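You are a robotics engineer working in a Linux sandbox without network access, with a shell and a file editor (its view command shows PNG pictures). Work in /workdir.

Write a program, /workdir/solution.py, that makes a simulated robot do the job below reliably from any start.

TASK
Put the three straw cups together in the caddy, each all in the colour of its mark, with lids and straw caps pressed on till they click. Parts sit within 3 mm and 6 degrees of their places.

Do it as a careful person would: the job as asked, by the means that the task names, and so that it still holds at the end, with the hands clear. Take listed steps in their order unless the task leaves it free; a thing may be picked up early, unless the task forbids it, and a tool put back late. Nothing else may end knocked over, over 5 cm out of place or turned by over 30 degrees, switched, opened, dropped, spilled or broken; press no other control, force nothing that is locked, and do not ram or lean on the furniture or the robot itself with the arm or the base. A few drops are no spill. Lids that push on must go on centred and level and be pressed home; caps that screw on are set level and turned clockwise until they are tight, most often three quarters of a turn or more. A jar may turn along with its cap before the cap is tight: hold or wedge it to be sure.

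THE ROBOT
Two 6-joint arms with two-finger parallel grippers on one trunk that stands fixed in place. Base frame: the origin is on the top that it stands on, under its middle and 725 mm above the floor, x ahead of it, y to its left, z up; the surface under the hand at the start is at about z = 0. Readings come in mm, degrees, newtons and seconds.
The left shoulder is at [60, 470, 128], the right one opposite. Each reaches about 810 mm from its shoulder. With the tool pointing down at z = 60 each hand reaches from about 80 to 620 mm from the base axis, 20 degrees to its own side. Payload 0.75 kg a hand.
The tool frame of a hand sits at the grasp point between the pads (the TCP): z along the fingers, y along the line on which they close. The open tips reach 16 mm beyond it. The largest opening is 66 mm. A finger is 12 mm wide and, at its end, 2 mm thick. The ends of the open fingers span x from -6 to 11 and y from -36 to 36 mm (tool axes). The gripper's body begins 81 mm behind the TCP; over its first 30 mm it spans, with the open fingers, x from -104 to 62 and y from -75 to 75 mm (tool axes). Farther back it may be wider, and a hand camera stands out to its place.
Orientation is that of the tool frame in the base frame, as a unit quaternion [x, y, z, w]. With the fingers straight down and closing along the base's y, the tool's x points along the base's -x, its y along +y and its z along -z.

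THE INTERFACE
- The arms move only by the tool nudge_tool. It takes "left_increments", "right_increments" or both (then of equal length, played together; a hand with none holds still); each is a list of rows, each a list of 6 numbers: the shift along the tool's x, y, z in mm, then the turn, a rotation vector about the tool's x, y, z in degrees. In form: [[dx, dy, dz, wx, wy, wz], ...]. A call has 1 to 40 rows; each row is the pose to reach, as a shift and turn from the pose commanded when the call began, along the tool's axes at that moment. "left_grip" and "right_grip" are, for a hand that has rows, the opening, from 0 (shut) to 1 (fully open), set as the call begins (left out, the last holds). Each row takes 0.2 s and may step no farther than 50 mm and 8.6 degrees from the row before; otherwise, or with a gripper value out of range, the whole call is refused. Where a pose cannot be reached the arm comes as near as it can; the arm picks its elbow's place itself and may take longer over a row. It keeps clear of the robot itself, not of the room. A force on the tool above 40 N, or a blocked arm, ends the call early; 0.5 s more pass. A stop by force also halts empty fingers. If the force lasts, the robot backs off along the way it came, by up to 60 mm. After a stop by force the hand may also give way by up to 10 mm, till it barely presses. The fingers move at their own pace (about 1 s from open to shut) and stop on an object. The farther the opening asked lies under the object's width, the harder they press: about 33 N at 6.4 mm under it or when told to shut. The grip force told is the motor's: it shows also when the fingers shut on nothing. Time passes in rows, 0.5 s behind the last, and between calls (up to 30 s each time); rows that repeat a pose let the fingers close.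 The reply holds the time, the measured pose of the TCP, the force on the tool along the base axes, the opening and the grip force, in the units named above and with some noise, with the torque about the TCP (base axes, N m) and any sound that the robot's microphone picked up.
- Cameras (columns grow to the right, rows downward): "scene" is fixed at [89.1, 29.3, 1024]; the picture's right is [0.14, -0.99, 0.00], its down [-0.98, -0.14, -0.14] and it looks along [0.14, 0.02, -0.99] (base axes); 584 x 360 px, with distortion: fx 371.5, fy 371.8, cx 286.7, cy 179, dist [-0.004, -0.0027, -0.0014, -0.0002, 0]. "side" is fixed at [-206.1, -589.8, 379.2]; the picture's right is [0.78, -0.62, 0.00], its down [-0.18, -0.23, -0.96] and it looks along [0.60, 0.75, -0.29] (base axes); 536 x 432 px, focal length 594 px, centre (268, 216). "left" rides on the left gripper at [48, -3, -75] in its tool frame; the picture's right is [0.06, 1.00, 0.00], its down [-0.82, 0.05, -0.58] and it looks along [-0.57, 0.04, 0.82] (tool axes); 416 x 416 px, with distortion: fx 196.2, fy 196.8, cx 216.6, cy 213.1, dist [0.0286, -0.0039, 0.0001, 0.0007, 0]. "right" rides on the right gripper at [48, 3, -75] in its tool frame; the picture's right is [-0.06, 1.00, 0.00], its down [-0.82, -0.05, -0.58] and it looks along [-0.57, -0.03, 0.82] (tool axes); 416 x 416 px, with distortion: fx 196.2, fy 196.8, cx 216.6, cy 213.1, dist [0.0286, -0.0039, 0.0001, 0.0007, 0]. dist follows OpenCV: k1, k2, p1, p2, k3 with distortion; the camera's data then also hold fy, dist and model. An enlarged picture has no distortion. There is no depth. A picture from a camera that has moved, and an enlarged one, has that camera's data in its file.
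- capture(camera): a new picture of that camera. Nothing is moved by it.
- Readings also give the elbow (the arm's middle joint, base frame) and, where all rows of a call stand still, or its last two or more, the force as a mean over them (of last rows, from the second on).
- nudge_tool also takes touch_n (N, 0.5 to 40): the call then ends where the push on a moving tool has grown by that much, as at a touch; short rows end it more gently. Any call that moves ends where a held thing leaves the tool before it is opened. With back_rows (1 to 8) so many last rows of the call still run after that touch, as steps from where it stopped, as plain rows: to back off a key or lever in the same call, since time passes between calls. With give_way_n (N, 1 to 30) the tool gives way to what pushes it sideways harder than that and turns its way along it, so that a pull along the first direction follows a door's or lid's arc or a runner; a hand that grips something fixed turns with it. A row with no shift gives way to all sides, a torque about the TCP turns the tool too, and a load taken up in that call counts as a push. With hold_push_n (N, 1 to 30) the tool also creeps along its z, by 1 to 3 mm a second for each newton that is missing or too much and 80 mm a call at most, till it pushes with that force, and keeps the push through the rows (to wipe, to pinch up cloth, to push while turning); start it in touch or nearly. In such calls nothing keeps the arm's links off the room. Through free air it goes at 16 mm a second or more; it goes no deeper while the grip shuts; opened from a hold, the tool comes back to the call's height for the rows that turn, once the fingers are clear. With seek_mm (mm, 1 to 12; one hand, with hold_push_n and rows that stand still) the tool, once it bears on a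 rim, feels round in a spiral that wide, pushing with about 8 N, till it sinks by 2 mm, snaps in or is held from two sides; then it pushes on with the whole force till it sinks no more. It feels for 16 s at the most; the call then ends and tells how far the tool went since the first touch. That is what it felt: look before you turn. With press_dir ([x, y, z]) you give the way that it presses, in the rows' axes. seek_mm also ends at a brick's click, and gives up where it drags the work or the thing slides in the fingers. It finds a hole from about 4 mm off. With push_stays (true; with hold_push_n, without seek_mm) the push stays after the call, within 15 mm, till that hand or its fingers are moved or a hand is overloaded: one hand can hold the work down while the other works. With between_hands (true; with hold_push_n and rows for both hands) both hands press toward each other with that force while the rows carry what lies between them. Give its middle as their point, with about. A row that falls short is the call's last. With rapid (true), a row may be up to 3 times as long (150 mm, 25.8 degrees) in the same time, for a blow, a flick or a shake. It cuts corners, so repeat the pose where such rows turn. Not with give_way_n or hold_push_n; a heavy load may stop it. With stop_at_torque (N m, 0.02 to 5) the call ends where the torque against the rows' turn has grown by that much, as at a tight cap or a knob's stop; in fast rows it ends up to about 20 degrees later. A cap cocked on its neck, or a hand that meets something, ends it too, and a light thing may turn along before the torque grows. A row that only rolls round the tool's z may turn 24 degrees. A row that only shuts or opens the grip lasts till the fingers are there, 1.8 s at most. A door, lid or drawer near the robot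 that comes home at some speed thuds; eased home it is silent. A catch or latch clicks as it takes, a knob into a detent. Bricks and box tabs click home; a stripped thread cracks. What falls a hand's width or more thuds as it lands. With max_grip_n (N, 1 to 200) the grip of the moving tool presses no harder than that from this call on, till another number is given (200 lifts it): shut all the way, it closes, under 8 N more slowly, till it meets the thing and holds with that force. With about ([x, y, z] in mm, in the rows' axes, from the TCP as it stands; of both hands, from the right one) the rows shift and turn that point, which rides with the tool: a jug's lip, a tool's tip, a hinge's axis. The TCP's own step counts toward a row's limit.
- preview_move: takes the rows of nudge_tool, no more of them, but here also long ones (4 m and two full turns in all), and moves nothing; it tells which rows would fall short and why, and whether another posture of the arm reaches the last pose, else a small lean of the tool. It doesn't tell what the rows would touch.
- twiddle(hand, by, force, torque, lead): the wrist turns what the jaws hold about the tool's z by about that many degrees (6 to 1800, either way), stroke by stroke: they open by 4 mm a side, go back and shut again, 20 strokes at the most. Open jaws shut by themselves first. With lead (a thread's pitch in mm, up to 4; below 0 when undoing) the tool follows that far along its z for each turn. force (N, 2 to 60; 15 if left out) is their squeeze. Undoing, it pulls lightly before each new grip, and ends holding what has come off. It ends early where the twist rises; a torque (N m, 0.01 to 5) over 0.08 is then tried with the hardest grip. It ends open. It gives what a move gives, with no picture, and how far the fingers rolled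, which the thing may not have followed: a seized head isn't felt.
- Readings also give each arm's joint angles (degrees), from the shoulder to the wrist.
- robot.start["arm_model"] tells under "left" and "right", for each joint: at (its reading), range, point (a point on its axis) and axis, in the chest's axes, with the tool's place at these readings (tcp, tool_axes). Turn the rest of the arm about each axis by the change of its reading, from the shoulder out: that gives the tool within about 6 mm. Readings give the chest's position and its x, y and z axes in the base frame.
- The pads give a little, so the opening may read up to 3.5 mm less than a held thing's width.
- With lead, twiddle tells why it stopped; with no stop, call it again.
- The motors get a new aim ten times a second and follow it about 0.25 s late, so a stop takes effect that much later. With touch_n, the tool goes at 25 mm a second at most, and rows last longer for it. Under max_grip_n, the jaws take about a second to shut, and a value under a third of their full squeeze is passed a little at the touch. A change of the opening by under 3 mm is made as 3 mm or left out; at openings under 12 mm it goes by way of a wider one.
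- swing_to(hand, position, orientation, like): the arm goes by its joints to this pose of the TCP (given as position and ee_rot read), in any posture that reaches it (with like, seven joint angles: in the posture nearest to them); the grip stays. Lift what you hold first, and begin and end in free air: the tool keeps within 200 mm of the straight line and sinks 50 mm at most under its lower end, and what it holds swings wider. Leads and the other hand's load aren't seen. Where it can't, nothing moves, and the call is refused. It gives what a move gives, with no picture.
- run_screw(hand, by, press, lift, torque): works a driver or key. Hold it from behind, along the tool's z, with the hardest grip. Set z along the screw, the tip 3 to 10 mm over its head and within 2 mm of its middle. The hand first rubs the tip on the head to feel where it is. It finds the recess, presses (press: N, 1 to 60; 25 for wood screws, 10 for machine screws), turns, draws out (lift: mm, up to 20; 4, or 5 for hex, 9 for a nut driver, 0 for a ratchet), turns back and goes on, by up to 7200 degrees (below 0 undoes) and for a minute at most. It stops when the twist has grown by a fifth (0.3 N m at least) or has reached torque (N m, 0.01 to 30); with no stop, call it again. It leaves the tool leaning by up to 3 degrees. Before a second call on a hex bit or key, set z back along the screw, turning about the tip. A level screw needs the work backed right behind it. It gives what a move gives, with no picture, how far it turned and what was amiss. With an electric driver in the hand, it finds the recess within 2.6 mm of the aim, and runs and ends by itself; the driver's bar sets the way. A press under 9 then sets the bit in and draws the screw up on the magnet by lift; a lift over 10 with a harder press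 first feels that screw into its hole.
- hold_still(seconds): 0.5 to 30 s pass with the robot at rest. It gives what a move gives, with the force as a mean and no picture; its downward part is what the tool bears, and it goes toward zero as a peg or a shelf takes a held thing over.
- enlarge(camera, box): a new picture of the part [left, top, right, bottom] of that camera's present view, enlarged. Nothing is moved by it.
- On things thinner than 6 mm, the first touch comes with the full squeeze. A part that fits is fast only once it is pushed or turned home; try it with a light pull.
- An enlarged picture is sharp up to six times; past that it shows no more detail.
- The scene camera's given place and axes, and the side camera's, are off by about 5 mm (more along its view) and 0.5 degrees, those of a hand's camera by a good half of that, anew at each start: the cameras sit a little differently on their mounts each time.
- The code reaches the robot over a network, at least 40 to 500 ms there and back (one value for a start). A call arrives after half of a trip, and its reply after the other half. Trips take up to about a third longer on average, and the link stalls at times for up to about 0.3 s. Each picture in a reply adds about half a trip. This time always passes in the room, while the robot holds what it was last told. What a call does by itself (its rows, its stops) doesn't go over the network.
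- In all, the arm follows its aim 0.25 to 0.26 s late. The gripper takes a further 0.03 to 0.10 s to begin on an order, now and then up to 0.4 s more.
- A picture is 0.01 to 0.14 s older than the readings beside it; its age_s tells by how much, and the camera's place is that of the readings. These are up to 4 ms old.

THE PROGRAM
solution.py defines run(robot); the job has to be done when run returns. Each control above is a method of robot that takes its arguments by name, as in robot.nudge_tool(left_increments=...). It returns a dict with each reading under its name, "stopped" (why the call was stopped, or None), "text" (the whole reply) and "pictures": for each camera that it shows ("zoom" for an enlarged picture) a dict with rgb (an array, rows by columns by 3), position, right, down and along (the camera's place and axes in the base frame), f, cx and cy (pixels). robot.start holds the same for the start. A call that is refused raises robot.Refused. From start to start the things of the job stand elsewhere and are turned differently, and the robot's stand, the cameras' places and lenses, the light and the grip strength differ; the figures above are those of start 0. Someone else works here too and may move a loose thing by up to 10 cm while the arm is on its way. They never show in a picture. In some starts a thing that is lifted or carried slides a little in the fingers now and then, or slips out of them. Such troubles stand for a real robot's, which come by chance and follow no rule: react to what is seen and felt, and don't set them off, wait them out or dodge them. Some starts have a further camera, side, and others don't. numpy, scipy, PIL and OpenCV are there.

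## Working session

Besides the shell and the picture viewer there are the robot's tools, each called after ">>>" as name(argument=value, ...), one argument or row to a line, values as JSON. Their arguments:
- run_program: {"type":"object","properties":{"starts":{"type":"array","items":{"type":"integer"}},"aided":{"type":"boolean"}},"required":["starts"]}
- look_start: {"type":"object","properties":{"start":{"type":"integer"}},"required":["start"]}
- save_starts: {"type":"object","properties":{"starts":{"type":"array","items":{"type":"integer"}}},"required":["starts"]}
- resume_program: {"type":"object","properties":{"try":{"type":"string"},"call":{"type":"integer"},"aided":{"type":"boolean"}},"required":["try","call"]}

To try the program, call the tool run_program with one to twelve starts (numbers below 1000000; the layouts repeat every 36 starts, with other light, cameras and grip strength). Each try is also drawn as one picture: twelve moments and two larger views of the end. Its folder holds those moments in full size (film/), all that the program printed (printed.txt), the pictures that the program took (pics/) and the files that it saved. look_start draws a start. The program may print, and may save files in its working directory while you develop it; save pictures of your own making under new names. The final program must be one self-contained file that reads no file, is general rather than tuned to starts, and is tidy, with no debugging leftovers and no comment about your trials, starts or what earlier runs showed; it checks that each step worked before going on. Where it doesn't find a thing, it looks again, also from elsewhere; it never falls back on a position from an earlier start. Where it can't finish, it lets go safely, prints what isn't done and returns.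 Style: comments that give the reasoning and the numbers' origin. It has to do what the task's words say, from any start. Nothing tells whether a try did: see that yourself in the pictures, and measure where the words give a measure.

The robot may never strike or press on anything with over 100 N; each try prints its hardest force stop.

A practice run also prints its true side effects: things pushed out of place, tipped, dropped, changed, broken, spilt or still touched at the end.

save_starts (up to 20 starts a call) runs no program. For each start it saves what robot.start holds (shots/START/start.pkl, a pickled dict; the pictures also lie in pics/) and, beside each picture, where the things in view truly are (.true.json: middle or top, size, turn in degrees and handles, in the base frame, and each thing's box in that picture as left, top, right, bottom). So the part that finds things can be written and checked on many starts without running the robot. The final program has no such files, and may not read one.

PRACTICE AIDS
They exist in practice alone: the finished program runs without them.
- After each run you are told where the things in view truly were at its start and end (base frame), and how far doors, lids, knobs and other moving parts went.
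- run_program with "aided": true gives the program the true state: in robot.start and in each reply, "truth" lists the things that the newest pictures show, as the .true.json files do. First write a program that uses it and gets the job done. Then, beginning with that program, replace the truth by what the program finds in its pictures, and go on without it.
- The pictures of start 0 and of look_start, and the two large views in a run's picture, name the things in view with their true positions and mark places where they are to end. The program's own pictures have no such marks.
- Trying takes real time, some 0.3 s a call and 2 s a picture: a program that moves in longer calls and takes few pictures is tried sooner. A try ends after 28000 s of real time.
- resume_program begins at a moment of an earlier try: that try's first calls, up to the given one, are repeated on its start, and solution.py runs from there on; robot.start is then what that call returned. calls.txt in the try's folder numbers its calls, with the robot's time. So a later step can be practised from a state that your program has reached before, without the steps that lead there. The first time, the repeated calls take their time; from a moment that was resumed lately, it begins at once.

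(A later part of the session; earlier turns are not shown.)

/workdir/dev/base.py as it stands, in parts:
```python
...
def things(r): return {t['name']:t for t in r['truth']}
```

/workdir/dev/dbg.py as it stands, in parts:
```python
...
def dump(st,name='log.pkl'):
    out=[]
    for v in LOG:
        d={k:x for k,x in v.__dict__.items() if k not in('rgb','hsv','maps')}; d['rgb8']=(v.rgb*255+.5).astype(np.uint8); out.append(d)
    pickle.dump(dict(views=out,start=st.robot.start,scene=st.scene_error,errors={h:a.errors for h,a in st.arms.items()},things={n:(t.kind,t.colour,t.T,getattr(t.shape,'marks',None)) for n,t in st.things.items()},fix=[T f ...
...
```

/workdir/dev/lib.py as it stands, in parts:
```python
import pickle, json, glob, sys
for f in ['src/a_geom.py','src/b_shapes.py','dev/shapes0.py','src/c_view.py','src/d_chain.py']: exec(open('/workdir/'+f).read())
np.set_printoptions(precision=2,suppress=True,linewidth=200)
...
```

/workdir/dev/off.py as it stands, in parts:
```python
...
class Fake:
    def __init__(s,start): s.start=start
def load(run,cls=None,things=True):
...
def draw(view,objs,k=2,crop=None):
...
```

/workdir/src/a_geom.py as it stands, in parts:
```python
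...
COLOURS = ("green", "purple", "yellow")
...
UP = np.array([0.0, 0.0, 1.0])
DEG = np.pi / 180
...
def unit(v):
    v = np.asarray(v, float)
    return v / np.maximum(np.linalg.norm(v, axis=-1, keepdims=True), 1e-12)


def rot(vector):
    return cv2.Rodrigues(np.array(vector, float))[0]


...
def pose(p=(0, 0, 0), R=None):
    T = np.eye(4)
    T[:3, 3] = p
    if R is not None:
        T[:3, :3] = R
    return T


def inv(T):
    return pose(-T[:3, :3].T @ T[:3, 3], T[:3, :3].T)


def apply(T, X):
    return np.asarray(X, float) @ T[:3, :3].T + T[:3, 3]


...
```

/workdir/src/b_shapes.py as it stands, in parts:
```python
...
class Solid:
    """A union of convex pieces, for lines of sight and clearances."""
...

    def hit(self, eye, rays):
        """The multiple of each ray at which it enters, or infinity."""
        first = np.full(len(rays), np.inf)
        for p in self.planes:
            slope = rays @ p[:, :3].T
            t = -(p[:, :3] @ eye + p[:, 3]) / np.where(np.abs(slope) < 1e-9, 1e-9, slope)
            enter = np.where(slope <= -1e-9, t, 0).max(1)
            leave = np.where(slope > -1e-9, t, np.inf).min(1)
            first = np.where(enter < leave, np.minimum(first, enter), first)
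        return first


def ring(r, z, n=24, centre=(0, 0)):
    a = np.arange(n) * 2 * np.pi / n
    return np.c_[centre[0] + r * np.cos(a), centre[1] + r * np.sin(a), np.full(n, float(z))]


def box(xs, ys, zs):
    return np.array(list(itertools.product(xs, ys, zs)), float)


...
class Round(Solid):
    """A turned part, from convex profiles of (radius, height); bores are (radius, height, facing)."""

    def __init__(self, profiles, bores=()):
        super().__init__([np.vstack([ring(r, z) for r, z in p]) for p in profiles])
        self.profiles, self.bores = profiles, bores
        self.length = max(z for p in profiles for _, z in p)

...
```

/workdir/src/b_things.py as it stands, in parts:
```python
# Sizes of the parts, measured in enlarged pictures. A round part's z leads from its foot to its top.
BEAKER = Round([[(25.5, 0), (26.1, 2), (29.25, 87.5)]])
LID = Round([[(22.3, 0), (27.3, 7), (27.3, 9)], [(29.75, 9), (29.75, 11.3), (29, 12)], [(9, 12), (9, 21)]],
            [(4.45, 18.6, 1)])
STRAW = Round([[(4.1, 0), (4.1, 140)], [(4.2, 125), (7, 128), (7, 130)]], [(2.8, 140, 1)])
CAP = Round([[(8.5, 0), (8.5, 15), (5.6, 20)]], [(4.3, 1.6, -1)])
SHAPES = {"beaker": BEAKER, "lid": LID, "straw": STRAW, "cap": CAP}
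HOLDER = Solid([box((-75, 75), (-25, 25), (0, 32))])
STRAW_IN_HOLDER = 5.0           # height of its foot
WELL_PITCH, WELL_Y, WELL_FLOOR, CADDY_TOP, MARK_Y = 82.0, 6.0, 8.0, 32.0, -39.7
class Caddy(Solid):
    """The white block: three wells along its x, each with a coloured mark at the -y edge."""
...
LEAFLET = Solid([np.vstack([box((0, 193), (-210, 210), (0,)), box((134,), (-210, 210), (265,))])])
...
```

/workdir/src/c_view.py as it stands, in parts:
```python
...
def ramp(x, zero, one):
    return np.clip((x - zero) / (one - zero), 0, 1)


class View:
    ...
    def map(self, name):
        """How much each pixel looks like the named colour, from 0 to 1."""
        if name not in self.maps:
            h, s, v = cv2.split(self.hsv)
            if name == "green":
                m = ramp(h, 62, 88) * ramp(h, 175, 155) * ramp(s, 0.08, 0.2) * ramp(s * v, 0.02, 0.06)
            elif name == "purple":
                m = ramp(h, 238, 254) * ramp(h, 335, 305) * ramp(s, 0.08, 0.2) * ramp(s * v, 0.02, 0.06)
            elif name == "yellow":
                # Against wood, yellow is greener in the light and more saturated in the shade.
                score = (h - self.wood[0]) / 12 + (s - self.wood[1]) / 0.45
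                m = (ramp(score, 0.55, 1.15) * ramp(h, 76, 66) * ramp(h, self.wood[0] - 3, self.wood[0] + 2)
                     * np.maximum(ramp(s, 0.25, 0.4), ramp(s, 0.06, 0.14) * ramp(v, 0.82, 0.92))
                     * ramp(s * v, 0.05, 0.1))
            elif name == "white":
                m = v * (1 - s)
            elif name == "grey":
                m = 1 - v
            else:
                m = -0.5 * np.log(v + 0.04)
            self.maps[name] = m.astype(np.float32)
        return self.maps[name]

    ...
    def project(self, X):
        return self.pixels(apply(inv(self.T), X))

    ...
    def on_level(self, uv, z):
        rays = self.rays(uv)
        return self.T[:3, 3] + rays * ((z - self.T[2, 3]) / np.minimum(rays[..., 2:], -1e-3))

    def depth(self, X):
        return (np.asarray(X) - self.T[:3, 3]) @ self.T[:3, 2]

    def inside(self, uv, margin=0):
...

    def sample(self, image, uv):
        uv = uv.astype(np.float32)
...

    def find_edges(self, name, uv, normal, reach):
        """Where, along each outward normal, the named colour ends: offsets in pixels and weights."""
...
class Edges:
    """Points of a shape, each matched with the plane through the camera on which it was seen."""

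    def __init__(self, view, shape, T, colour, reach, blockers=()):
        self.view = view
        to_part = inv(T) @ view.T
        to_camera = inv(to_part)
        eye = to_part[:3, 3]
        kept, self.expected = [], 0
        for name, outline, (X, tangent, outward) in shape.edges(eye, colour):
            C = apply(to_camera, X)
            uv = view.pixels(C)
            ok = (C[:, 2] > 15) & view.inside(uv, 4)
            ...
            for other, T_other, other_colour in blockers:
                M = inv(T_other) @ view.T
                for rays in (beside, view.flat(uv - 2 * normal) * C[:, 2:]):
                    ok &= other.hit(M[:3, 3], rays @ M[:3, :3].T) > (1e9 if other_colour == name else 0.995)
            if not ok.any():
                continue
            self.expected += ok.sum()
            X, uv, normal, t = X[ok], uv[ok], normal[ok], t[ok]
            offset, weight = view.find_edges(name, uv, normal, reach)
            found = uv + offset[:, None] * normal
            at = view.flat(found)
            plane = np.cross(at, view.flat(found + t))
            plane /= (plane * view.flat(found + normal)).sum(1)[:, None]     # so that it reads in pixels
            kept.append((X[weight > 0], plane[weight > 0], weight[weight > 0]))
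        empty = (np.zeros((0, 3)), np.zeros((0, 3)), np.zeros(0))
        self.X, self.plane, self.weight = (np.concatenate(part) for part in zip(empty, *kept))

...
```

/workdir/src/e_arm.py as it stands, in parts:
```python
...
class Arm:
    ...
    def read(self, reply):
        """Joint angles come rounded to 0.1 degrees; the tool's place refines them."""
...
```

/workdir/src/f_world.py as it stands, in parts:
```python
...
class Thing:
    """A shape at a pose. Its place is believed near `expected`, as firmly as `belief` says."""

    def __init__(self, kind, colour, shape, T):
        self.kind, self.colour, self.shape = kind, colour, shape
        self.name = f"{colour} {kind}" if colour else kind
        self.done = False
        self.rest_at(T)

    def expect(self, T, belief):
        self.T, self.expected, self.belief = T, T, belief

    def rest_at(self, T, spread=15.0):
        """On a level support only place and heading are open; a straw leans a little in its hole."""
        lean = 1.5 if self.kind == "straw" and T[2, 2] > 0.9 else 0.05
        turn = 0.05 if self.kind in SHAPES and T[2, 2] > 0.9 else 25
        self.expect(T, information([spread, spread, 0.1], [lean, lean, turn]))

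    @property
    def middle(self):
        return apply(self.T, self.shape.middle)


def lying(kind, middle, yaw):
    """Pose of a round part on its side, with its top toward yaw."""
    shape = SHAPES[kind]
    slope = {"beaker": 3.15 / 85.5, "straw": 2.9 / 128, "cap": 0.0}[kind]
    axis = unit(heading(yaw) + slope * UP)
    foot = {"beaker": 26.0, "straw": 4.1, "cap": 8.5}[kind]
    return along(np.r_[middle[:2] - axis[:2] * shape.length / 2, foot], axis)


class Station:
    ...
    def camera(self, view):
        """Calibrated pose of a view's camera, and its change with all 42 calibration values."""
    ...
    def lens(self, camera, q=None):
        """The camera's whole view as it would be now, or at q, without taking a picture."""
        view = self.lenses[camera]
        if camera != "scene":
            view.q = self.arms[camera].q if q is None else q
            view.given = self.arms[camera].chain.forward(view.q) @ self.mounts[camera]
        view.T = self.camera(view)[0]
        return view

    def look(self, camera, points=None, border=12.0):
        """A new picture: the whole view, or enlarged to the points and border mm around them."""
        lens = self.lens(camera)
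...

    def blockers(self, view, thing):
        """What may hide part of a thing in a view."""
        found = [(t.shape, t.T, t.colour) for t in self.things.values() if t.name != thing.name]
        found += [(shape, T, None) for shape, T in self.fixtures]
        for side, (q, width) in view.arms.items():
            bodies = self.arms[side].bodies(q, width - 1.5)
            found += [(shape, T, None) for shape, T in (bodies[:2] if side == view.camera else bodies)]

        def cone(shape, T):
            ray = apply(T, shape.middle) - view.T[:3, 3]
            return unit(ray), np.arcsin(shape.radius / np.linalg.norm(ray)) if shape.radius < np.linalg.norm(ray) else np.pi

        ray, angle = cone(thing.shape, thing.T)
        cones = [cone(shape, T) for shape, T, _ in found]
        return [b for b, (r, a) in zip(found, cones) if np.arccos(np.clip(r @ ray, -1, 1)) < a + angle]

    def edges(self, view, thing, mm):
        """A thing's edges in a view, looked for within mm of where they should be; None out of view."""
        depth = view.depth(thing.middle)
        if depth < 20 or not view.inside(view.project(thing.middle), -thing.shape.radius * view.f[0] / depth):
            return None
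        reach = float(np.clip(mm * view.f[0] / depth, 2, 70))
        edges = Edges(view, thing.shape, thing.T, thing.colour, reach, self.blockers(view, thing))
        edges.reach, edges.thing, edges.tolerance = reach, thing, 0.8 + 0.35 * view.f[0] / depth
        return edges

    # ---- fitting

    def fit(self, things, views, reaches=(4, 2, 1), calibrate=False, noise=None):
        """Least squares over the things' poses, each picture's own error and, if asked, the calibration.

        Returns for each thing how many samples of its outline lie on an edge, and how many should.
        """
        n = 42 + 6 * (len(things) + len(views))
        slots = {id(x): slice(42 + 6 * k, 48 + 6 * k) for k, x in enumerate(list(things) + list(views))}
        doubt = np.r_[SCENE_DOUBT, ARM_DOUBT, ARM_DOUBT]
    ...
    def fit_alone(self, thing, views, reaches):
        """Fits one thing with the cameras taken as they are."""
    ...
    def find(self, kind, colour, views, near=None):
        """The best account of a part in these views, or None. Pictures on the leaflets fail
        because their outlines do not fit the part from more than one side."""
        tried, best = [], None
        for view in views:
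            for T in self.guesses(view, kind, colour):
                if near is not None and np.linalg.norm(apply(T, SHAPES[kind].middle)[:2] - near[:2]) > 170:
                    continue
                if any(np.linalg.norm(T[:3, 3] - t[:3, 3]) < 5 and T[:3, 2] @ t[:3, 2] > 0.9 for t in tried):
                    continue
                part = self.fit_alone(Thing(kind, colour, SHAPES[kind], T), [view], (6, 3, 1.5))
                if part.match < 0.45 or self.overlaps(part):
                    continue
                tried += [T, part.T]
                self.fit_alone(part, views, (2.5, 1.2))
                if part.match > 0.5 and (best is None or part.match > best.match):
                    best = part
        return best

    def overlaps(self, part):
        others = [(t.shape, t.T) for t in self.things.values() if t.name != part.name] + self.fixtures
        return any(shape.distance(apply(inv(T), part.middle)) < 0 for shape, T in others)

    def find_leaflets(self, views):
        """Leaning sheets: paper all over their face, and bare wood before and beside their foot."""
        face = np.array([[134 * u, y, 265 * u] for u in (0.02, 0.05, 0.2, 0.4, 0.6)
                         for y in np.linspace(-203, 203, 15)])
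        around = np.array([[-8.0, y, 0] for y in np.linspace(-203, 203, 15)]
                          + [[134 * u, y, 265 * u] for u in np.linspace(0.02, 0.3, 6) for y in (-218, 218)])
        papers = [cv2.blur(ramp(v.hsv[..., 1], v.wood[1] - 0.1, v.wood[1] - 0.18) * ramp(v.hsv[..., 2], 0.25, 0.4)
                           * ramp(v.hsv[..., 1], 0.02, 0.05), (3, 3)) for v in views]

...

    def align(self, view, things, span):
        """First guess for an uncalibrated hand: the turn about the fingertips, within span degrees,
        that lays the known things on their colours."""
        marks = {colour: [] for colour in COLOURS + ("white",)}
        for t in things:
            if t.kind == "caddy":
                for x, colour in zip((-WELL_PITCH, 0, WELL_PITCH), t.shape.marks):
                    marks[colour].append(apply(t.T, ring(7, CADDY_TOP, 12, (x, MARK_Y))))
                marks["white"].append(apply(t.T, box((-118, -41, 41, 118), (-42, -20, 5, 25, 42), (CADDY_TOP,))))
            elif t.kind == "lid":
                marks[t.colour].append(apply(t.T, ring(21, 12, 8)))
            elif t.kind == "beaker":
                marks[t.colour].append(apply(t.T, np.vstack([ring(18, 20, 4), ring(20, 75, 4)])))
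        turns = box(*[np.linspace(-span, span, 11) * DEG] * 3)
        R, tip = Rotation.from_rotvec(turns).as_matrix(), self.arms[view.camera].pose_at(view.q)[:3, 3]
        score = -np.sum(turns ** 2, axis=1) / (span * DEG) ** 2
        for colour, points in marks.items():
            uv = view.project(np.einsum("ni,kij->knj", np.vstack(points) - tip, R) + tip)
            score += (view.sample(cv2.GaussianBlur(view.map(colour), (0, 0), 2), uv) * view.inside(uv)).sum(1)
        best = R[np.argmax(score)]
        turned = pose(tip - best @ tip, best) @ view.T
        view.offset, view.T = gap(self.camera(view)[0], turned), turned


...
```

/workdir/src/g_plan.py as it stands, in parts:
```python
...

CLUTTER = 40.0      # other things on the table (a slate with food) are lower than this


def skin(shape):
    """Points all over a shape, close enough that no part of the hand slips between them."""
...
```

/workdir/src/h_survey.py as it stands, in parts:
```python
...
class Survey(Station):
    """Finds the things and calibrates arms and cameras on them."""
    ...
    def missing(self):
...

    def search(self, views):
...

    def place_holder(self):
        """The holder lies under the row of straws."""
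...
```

```bash
cd /workdir && python3 - <<'EOF'
import re
def sub(f,a,b,cnt=1):
    s=open(f).read(); assert a in s,(f,a); open(f,'w').write(s.replace(a,b,cnt))
# halo of green on wood
sub('src/c_view.py','''                     * ramp(s * v, 0.05, 0.1))
''','''                     * ramp(s * v, 0.05, 0.1))
                m *= 1 - cv2.dilate(self.map("green"), np.ones((5, 5)))      # green blurred into wood is yellow
''')
sub('src/c_view.py','''            offset, weight = view.find_edges(name, uv, normal, reach)
''','''            offset, weight = view.find_edges(name, uv, normal, reach) if reach else (0 * ok[ok], 1.0 * ok[ok])
''')
sub('src/c_view.py','''    """Points of a shape, each matched with the plane through the camera on which it was seen."""''',
'''    """Points of a shape, each matched with the plane through the camera on which it was seen.

    reach is how far to look, in pixels; with 0 it tells what a picture would show, without one.
    """''')
sub('src/b_shapes.py','''    def __init__(self, profiles, bores=()):
        super().__init__([np.vstack([ring(r, z) for r, z in p]) for p in profiles])
        self.profiles, self.bores = profiles, bores
''','''    def __init__(self, profiles, bores, core):
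        super().__init__([np.vstack([ring(r, z) for r, z in p]) for p in profiles])
        self.profiles, self.bores = profiles, bores
        self.core = np.vstack([ring(r, z, 6 if r else 1) for r, z in core])      # points well inside the outline
''')
sub('src/b_things.py','''BEAKER = Round([[(25.5, 0), (26.1, 2), (29.25, 87.5)]])''','''BEAKER = Round([[(25.5, 0), (26.1, 2), (29.25, 87.5)]], [], [(20, 30), (22, 55), (24, 80)])''')
sub('src/b_things.py','''            [(4.45, 18.6, 1)])''','''            [(4.45, 18.6, 1)], [(16, 11), (24, 11)])''')
sub('src/b_things.py','''STRAW = Round([[(4.1, 0), (4.1, 140)], [(4.2, 125), (7, 128), (7, 130)]], [(2.8, 140, 1)])
CAP = Round([[(8.5, 0), (8.5, 15), (5.6, 20)]], [(4.3, 1.6, -1)])''','''STRAW = Round([[(4, 0), (4, 140)], [(4.1, 125), (7, 128), (7, 130)]], [(2.8, 140, 1)],
              [(0, z) for z in range(8, 130, 10)])
CAP = Round([[(8.5, 0), (8.5, 15), (5.6, 20)]], [(4.3, 1.6, -1)], [(4, 8), (4, 14)])''')
sub('src/b_things.py','''STRAW_IN_HOLDER = 5.0           # height of its foot''','''STRAW_IN_HOLDER, HOLDER_PITCH = 5.0, 50.0       # height of a straw's foot, distance between the holes''')

s=open('src/f_world.py').read()
a=s.index('    def find_leaflets'); b=s.index('    def align')
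s=s[:a]+'''    def table_seen(self, view, X, margin=0):
        """For points on the table: are they in the picture with nothing known in front of them?"""
        seen = view.inside(view.project(X)) & (view.depth(X) > 50)
        for shape, T, _ in self.in_the_way(view):
            eye = apply(inv(T), view.T[:3, 3])
            seen &= shape.hit(eye, apply(inv(T), X) - eye, margin) > 0.999
        return seen

    def find_leaflets(self, views):
        """Leaning sheets: paper all over their face, and bare wood before and beside their foot."""
        masks = []
        for view in views:
            grid = np.stack(np.meshgrid(*(np.arange(0, n, 4) + 1.5 for n in view.size)), -1)
            free = self.table_seen(view, view.on_level(grid.reshape(-1, 2), 0)).reshape(grid.shape[:2])
            free = cv2.resize(cv2.erode(free.astype(np.uint8), np.ones((3, 3))), tuple(view.size)).astype(np.float32)
            masks.append((cv2.blur(1 - view.map("wood"), (3, 3)) * free, free))

        def scores(places, band):
            across, low = np.linspace(band - 210, 210 - band, 13), np.linspace(0.02, 0.25, 5)
            face = [[134 * u, y, 265 * u] for u in (band / 300, band / 150, 0.3, 0.55) for y in across]
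            front = [[-band, y, 0] for y in across]
            beside = [[134 * u, s * (210 + band), 265 * u] for u in low for s in (-1, 1)]
            c, s, means = np.cos(places[:, 2:]), np.sin(places[:, 2:]), []
            for X in map(np.array, (face, front, beside)):
                X = np.stack([places[:, :1] + c * X[:, 0] - s * X[:, 1], places[:, 1:2] + s * X[:, 0] + c * X[:, 1],
                              0 * c + X[:, 2]], -1)
                total, count = np.zeros(X.shape[:2]), np.zeros(X.shape[:2])
                for view, (paper, free) in zip(views, masks):
                    uv = view.project(X)
                    shown = view.inside(uv) & (view.depth(X) > 50)
                    total, count = total + view.sample(paper, uv) * shown, count + view.sample(free, uv) * shown
                # What cannot be seen counts as neither.
                means.append(((total + 0.05) / (count + 0.1)).mean(1))
            return means[0] - (means[1] + means[2]) / 2

        grid = box(np.arange(420, 620, 14), np.arange(-750, 400, 20), np.array([-8, 0, 8]) * DEG)
        values, found = scores(grid, 18), []
        while values.max() > 0.3 and len(found) < 2:
            fine = grid[np.argmax(values)] + box(range(-15, 16, 3), range(-24, 25, 4), np.arange(-6, 7, 1.5) * DEG)
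            x, y, yaw = fine[np.argmax(scores(fine, 5))]
            found.append((LEAFLET, pose([x, y, 0], rot(UP * yaw))))
            values[np.abs(grid[:, 1] - y) < 400] = 0
        return found

    def find_clutter(self, view):
        """Large dark patches on the table, such as a slate with food on it, each as a low box."""
        cells = np.stack(np.meshgrid(np.arange(0, 600, 5), np.arange(-600, 600, 5), [0], indexing="ij"), -1)[:, :, 0]
        uv = view.project(cells)
        dark = view.sample(((view.hsv[..., 1] < 0.28) & (view.hsv[..., 2] < 0.6)).astype(np.float32), uv) > 0.5
        dark &= self.table_seen(view, cells.reshape(-1, 3), 12).reshape(dark.shape)
        dark = cv2.morphologyEx(dark.astype(np.uint8), cv2.MORPH_OPEN, np.ones((2, 2)))
        count, labels, stats, _ = cv2.connectedComponentsWithStats(dark)
        found = []
        for k in range(1, count):
            if stats[k, 4] * 25 > 4000:
                corners = cv2.boxPoints(cv2.minAreaRect(cells[labels == k][:, :2].astype(np.float32)))
                found.append((Solid([[(x, y, z) for x, y in corners for z in (0, CLUTTER)]]), pose()))
        return found

'''+s[b:]
s=s.replace('''    def blockers(self, view, thing):
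        """What may hide part of a thing in a view."""
        found = [(t.shape, t.T, t.colour) for t in self.things.values() if t.name != thing.name]
        found += [(shape, T, None) for shape, T in self.fixtures]
        for side, (q, width) in view.arms.items():
            bodies = self.arms[side].bodies(q, width - 1.5)
            found += [(shape, T, None) for shape, T in (bodies[:2] if side == view.camera else bodies)]
''','''    def in_the_way(self, view, without=None):
        """Shape, pose and colour of all that is known to show in a view."""
        found = [(t.shape, t.T, t.colour) for t in self.things.values() if t.name != without]
        found += [(shape, T, None) for shape, T in self.fixtures]
        for side, (q, width) in view.arms.items():
            bodies = self.arms[side].bodies(q, width - 1.5)
            found += [(shape, T, None) for shape, T in (bodies[:2] if side == view.camera else bodies)]
        return found

    def blockers(self, view, thing):
        """What may hide part of a thing in a view."""
        found = self.in_the_way(view, thing.name)
        if thing.in_holder and "holder" not in self.things:
            found.append((HOLDER, pose(thing.T[:3, 3] * [1, 1, 0]), None))
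''')
s=s.replace('''    @property
    def middle(self):
        return apply(self.T, self.shape.middle)
''','''    @property
    def middle(self):
        return apply(self.T, self.shape.middle)

    @property
    def in_holder(self):
        return self.kind == "straw" and self.T[2, 2] > 0.95 and abs(self.T[2, 3] - STRAW_IN_HOLDER) < 2.5
''')
s=s.replace('''    # ---- fitting
''','''    def filled(self, thing, views):
        """The share of a part's body that shows its colour, or None where it is hidden."""
        values = []
        for view in views:
            X = apply(thing.T, thing.shape.core)
            seen = view.inside(view.project(X), 2) & (view.depth(X) > 20)
            for shape, T, _ in self.blockers(view, thing) if seen.any() else ():
                eye = apply(inv(T), view.T[:3, 3])
                seen &= shape.hit(eye, apply(inv(T), X) - eye, 1.5) > 0.995
            values += list(view.sample(view.map(thing.colour), view.project(X)[None])[0, seen])
        return np.mean(values) if len(values) > 3 else None

    # ---- fitting
''')
s=s.replace('''        view.T = self.camera(view)[0]
        return view

    def look''','''        view.T = self.camera(view)[0]
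        view.arms = {side: (arm.q if side != camera else view.q, arm.width) for side, arm in self.arms.items()}
        return view

    def look''')
s=s.replace('''        reach = float(np.clip(mm * view.f[0] / depth, 2, 70))
''','''        reach = float(np.clip(mm * view.f[0] / depth, 2, 70)) if mm else 0
''')
s=s.replace('''        shape = SHAPES[kind]
        least, most =''','''        shape = SHAPES[kind]
        if kind == "straw":
            # The holder's wood may be as yellow as a straw, so its free holes are tried as well.
            feet = [t.T[:3, 3] for t in self.things.values() if t.in_holder]
            for a, b in itertools.permutations(feet, 2):
                yield pose(a + unit(b - a) * HOLDER_PITCH * (1 if np.linalg.norm(b - a) > 75 else -1))
        least, most =''')
s=s.replace('''                part = self.fit_alone(Thing(kind, colour, SHAPES[kind], T), [view], (6, 3, 1.5))
                if part.match < 0.45 or self.overlaps(part):
                    continue
''','''                part = Thing(kind, colour, SHAPES[kind], T)
                if (self.filled(part, [view]) or 0) < 0.25:
                    continue
                self.fit_alone(part, [view], (6, 3, 1.5))
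                if part.match < 0.4 or (self.filled(part, [view]) or 0) < 0.6 or self.overlaps(part):
                    continue
''')
s=s.replace("if part.match > 0.5 and (best is None","if part.match > 0.45 and (best is None")
s=s.replace('''others = [(t.shape, t.T) for t in self.things.values() if t.name != part.name] + self.fixtures''','''others = [(t.shape, t.T) for t in self.things.values() if t.name != part.name]
        others += [f for f in self.fixtures if f[0] is LEAFLET]''')
open('src/f_world.py','w').write(s)
sub('src/b_shapes.py','''    def hit(self, eye, rays):
        """The multiple of each ray at which it enters, or infinity."""''','''    def hit(self, eye, rays, margin=0.0):
        """The multiple of each ray at which it enters the shape grown by margin, or infinity."""''')
sub('src/b_shapes.py','t = -(p[:, :3] @ eye + p[:, 3]) /','t = -(p[:, :3] @ eye + p[:, 3] - margin) /')
sub('src/c_view.py','''            elif name == "white":''','''            elif name == "wood":
                m = (ramp(np.abs(h - self.wood[0]), 14, 9) * ramp(s, self.wood[1] - 0.17, self.wood[1] - 0.1)
                     * ramp(v, 0.15, 0.25))
            elif name == "white":''')
sub('src/g_plan.py','''CLUTTER = 40.0      # other things on the table (a slate with food) are lower than this


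''','\n')
sub('src/b_things.py','MAST = ','CLUTTER = 38.0      # height of the food on a slate\nMAST = ')
EOF
cat > dev/t15.py <<'EOF'
exec(open('/workdir/dev/off.py').read())
ims=[]; res={}
for s in range(36):
    start=pickle.load(open(f'/workdir/shots/{s}/start.pkl','rb')); st=Survey(Fake(start))
    v=st.lens('scene')
    tr={t['name']:t for c in ('scene','left','right') for t in json.load(open(f'/workdir/shots/{s}/pics/000_{c}.true.json'))['things']}
    for n,t in tr.items():
        c=np.array(t['centre'],float); w=n.split()
        if n=='cup caddy': st.things['caddy']=Thing('caddy',None,Caddy(COLOURS),pose(c-[0,0,16],rot(UP*t['yaw']*DEG)))
        elif w[0] in COLOURS:
            k=w[-1]
            T=lying('cap',c,t['yaw']*DEG) if k=='cap' else pose(np.r_[c[:2],5 if k=='straw' else 0])
            st.things[w[0]+' '+k]=Thing(k,w[0],SHAPES[k],T)
    st.place_holder()
    t0=time.time(); L=st.find_leaflets([v]); st.fixtures+=L; C=st.find_clutter(v)
    l=tr.get('straw cup leaflet')
    print(s,[(T[:2,3].round(),round(np.arctan2(T[1,0],T[0,0])/DEG)) for _,T in L], l and (l['centre'][0]-96,l['centre'][1],l['yaw']+90), len(C), round(time.time()-t0,1))
    im=draw(v,[],1)
    for sh,T in L+C:
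        X=apply(T,np.vstack(sh.clouds)); uv=v.project(X)
        cv2.polylines(im,[cv2.convexHull(uv.astype(np.int32))],True,(0,0,255),2)
    ims.append(im)
    res[s]=({n:(t.kind,t.colour,t.T) for n,t in st.things.items()},[T for _,T in L],[sh.clouds for sh,_ in C],l)
pickle.dump(res,open('/workdir/dev/layouts.pkl','wb'))
grid(ims,6,h=205)
EOF
python3 dev/t15.py
```

```text
0 [(array([ 504., -518.]), 0), (array([512., 102.]), 0)] None 1 0.6
1 [(array([490.,   2.]), 3)] None 2 0.5
2 [(array([512., -86.]), -2)] (513.0, -89.0, -1.0) 1 0.5
3 [(array([501., -14.]), 0), (array([ 507., -594.]), 0)] None 1 0.5
4 [(array([ 506., -494.]), 0), (array([512., 210.]), 2)] None 0 0.6
5 [(array([517.,  94.]), -2), (array([ 521., -474.]), -2)] None 1 0.5
6 [(array([498.,  98.]), -2), (array([ 510., -490.]), -2)] None 1 0.5
7 [(array([498.,   6.]), 0)] None 1 0.5
8 [(array([545.,  -2.]), -10)] (511.0, -16.0, 2.0) 1 0.5
9 [(array([484., 130.]), 0), (array([ 518., -498.]), 0)] (477.0, 152.0, 0.0) 0 0.5
10 [(array([ 523., -498.]), 0), (array([532.,  50.]), 2)] None 2 0.5
11 [(array([ 507., -518.]), 0), (array([517., -10.]), 5)] None 0 0.6
12 [(array([512.,  42.]), 4), (array([ 526., -574.]), 2)] None 0 0.5
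13 [(array([506., -94.]), -2)] None 2 0.5
14 [(array([ 487., -658.]), 0), (array([591., -26.]), -4)] (510.0, -18.0, -1.0) 1 0.5
15 [(array([ 526., -506.]), 0), (array([520.,   6.]), 2)] (501.0, 7.0, 1.0) 0 0.5
16 [(array([521.,  18.]), -2)] (517.0, 20.0, -1.0) 1 0.5
17 [(array([ 493., -582.]), 0), (array([530., -26.]), 14)] (519.0, -3.0, 0.0) 0 0.5
18 [(array([517., -54.]), 4)] (491.0, -30.0, 6.0) 2 0.5
19 [(array([518.,  42.]), -2), (array([ 517., -494.]), -3)] None 0 0.5
20 [(array([ 510., -502.]), 0), (array([526., 150.]), -2)] None 0 0.5
21 [(array([512., 110.]), 0), (array([ 506., -406.]), -4)] None 1 0.5
22 [(array([ 507., -102.]), 0), (array([ 491., -682.]), -5)] None 2 0.5
23 [(array([531., 114.]), -2)] (510.0, 120.0, 2.0) 1 0.5
24 [(array([504.,  62.]), -2)] None 0 0.5
25 [(array([569.,   6.]), -14)] None 1 0.5
26 [(array([512.,  54.]), -2), (array([ 501., -566.]), -2)] None 0 0.5
27 [(array([ 529., -534.]), -2), (array([519., 250.]), 5)] (508.0, 57.0, 0.0) 2 0.5
28 [(array([532., -30.]), -11)] (509.0, -46.0, -1.0) 1 0.5
29 [(array([ 507., -570.]), -2), (array([515.,  10.]), -4)] None 1 0.5
30 [(array([509., -74.]), -3), (array([ 506., -674.]), -14)] None 2 0.5
31 [(array([498., -30.]), 0)] None 2 0.5
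32 [(array([517., -34.]), -5)] (515.0, -40.0, -2.0) 0 0.5
33 [(array([521., -86.]), -14)] (508.0, -88.0, 0.0) 1 0.4
34 [(array([512., -58.]), 2), (array([ 491., -618.]), -5)] None 2 0.4
35 [(array([495., -42.]), -2)] None 1 0.5
```

View /workdir/dev/m.png

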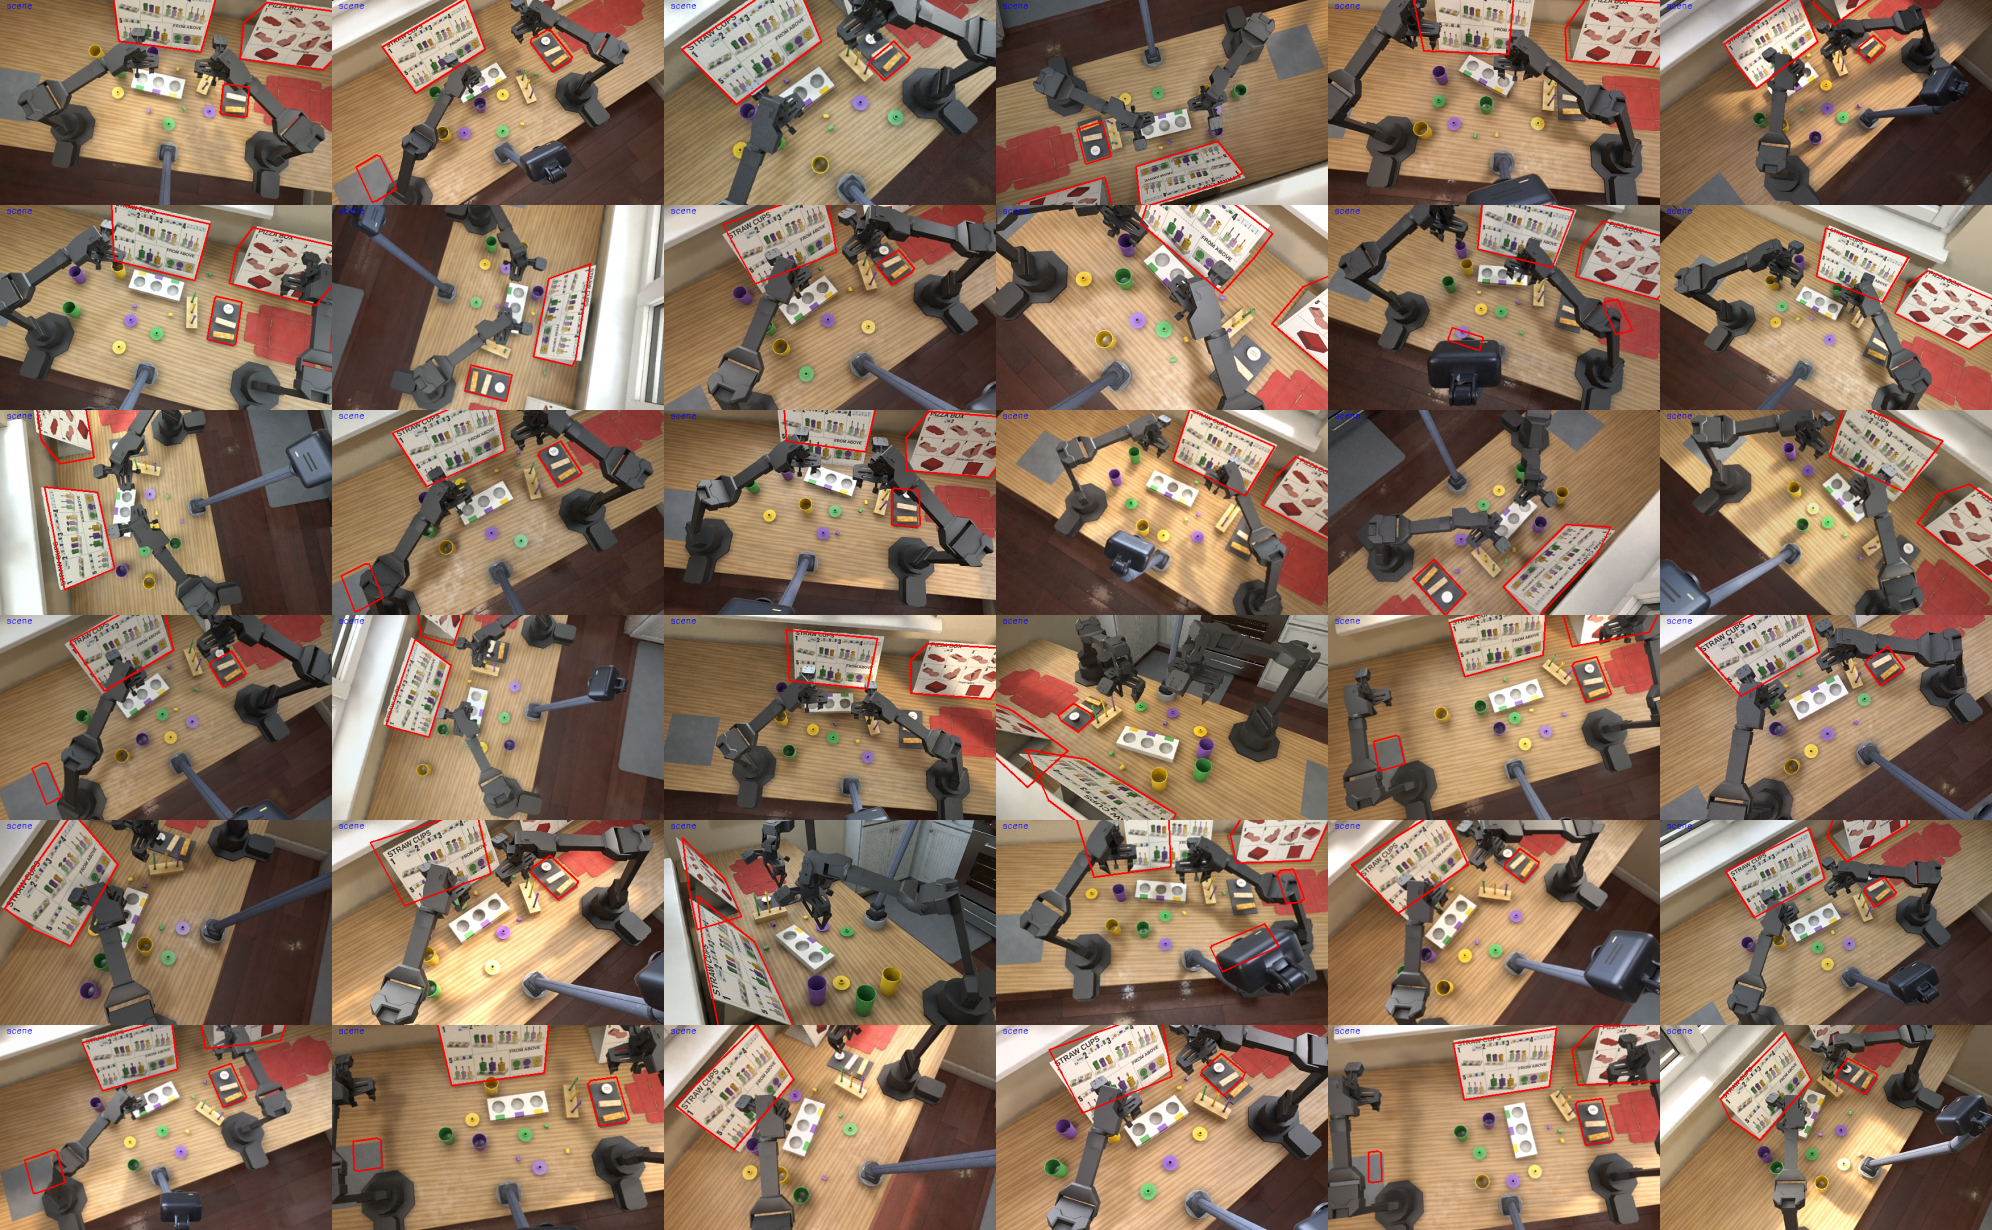

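```bash
cd /workdir && python3 - <<'EOF'
s=open('src/f_world.py').read()
a=s.index('    def find_clutter'); b=s.index('    def align')
s=s[:a]+'''    def map_table(self, views):
        """Notes where bare wood was seen. Large dark patches elsewhere, such as a slate with food
        on it, are returned as low boxes."""
        cells = box(np.arange(0, 600, 5), np.arange(-600, 600, 5), [0]).reshape(120, 240, 3)
        wood, dark = np.zeros((2, 120, 240))
        for view in views:
            uv = view.project(cells)
            seen = self.table_seen(view, cells.reshape(-1, 3), 8).reshape(wood.shape)
            seen &= unit(view.T[:3, 3] - cells)[..., 2] > 0.45
            grey = (view.hsv[..., 1] < 0.28) & (view.hsv[..., 2] < 0.6)
            wood += seen * view.sample(view.map("wood"), uv)
            dark += seen * view.sample(grey.astype(np.float32), uv)
        self.unknown = cKDTree(cells[wood <= dark][:, :2])
        patches = cv2.morphologyEx(((dark > 0.5) & (wood < 0.5)).astype(np.uint8), cv2.MORPH_OPEN, np.ones((2, 2)))
        count, labels, stats, _ = cv2.connectedComponentsWithStats(patches)
        found = []
        for k in range(1, count):
            if stats[k, 4] * 25 > 4000:
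                corners = cv2.boxPoints(cv2.minAreaRect(cells[labels == k][:, :2].astype(np.float32)))
                found.append((Solid([[(x, y, z) for x, y in corners for z in (0, CLUTTER)]]), pose()))
        return found

'''+s[b:]
open('src/f_world.py','w').write(s)
EOF
cat > dev/t16.py <<'EOF'
exec(open('/workdir/dev/off.py').read())
st,views=load('007')
del st.things['yellow straw']
t0=time.time(); st.search(views[1:13]); print(time.time()-t0, {n:(t.T[:3,3],round(t.match,2)) for n,t in st.things.items() if t.kind=='straw'},st.missing())
for V in ([views[0]],[views[0]]+views[13:]):
    t0=time.time(); L=st.find_leaflets(V); print([(T[:2,3].round(),round(np.arctan2(T[1,0],T[0,0])/DEG)) for _,T in L],time.time()-t0)
st.fixtures+=L
t0=time.time(); C=st.map_table([views[0]]+views[13:]); print([c[0].clouds[0][::2,:2] for c in C],time.time()-t0)
im=np.full((120,240),255,np.uint8); U=(st.unknown.data+[0,600])//5; im[U[:,0].astype(int),U[:,1].astype(int)]=0
cv2.imwrite('/workdir/dev/m.png',cv2.resize(im[::-1,::-1],None,fx=3,fy=3,interpolation=cv2.INTER_NEAREST))
EOF
python3 dev/t16.py
```

```text
1.0383048057556152 {'green straw': (array([ 446.68, -193.48,    5.  ]), np.float64(0.79)), 'purple straw': (array([ 347.35, -178.56,    5.  ]), np.float64(0.61)), 'yellow straw': (array([ 397.24, -186.02,    5.  ]), np.float64(0.77))} []
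[(array([478., 150.]), 0), (array([ 507., -502.]), -2)] 0.21975374221801758
[(array([476., 150.]), 0), (array([ 504., -514.]), -2)] 2.8149547576904297
[array([[ 260., -355.],
       [ 415., -355.],
       [ 415., -235.],
       [ 260., -235.]])] 6.275612831115723
```

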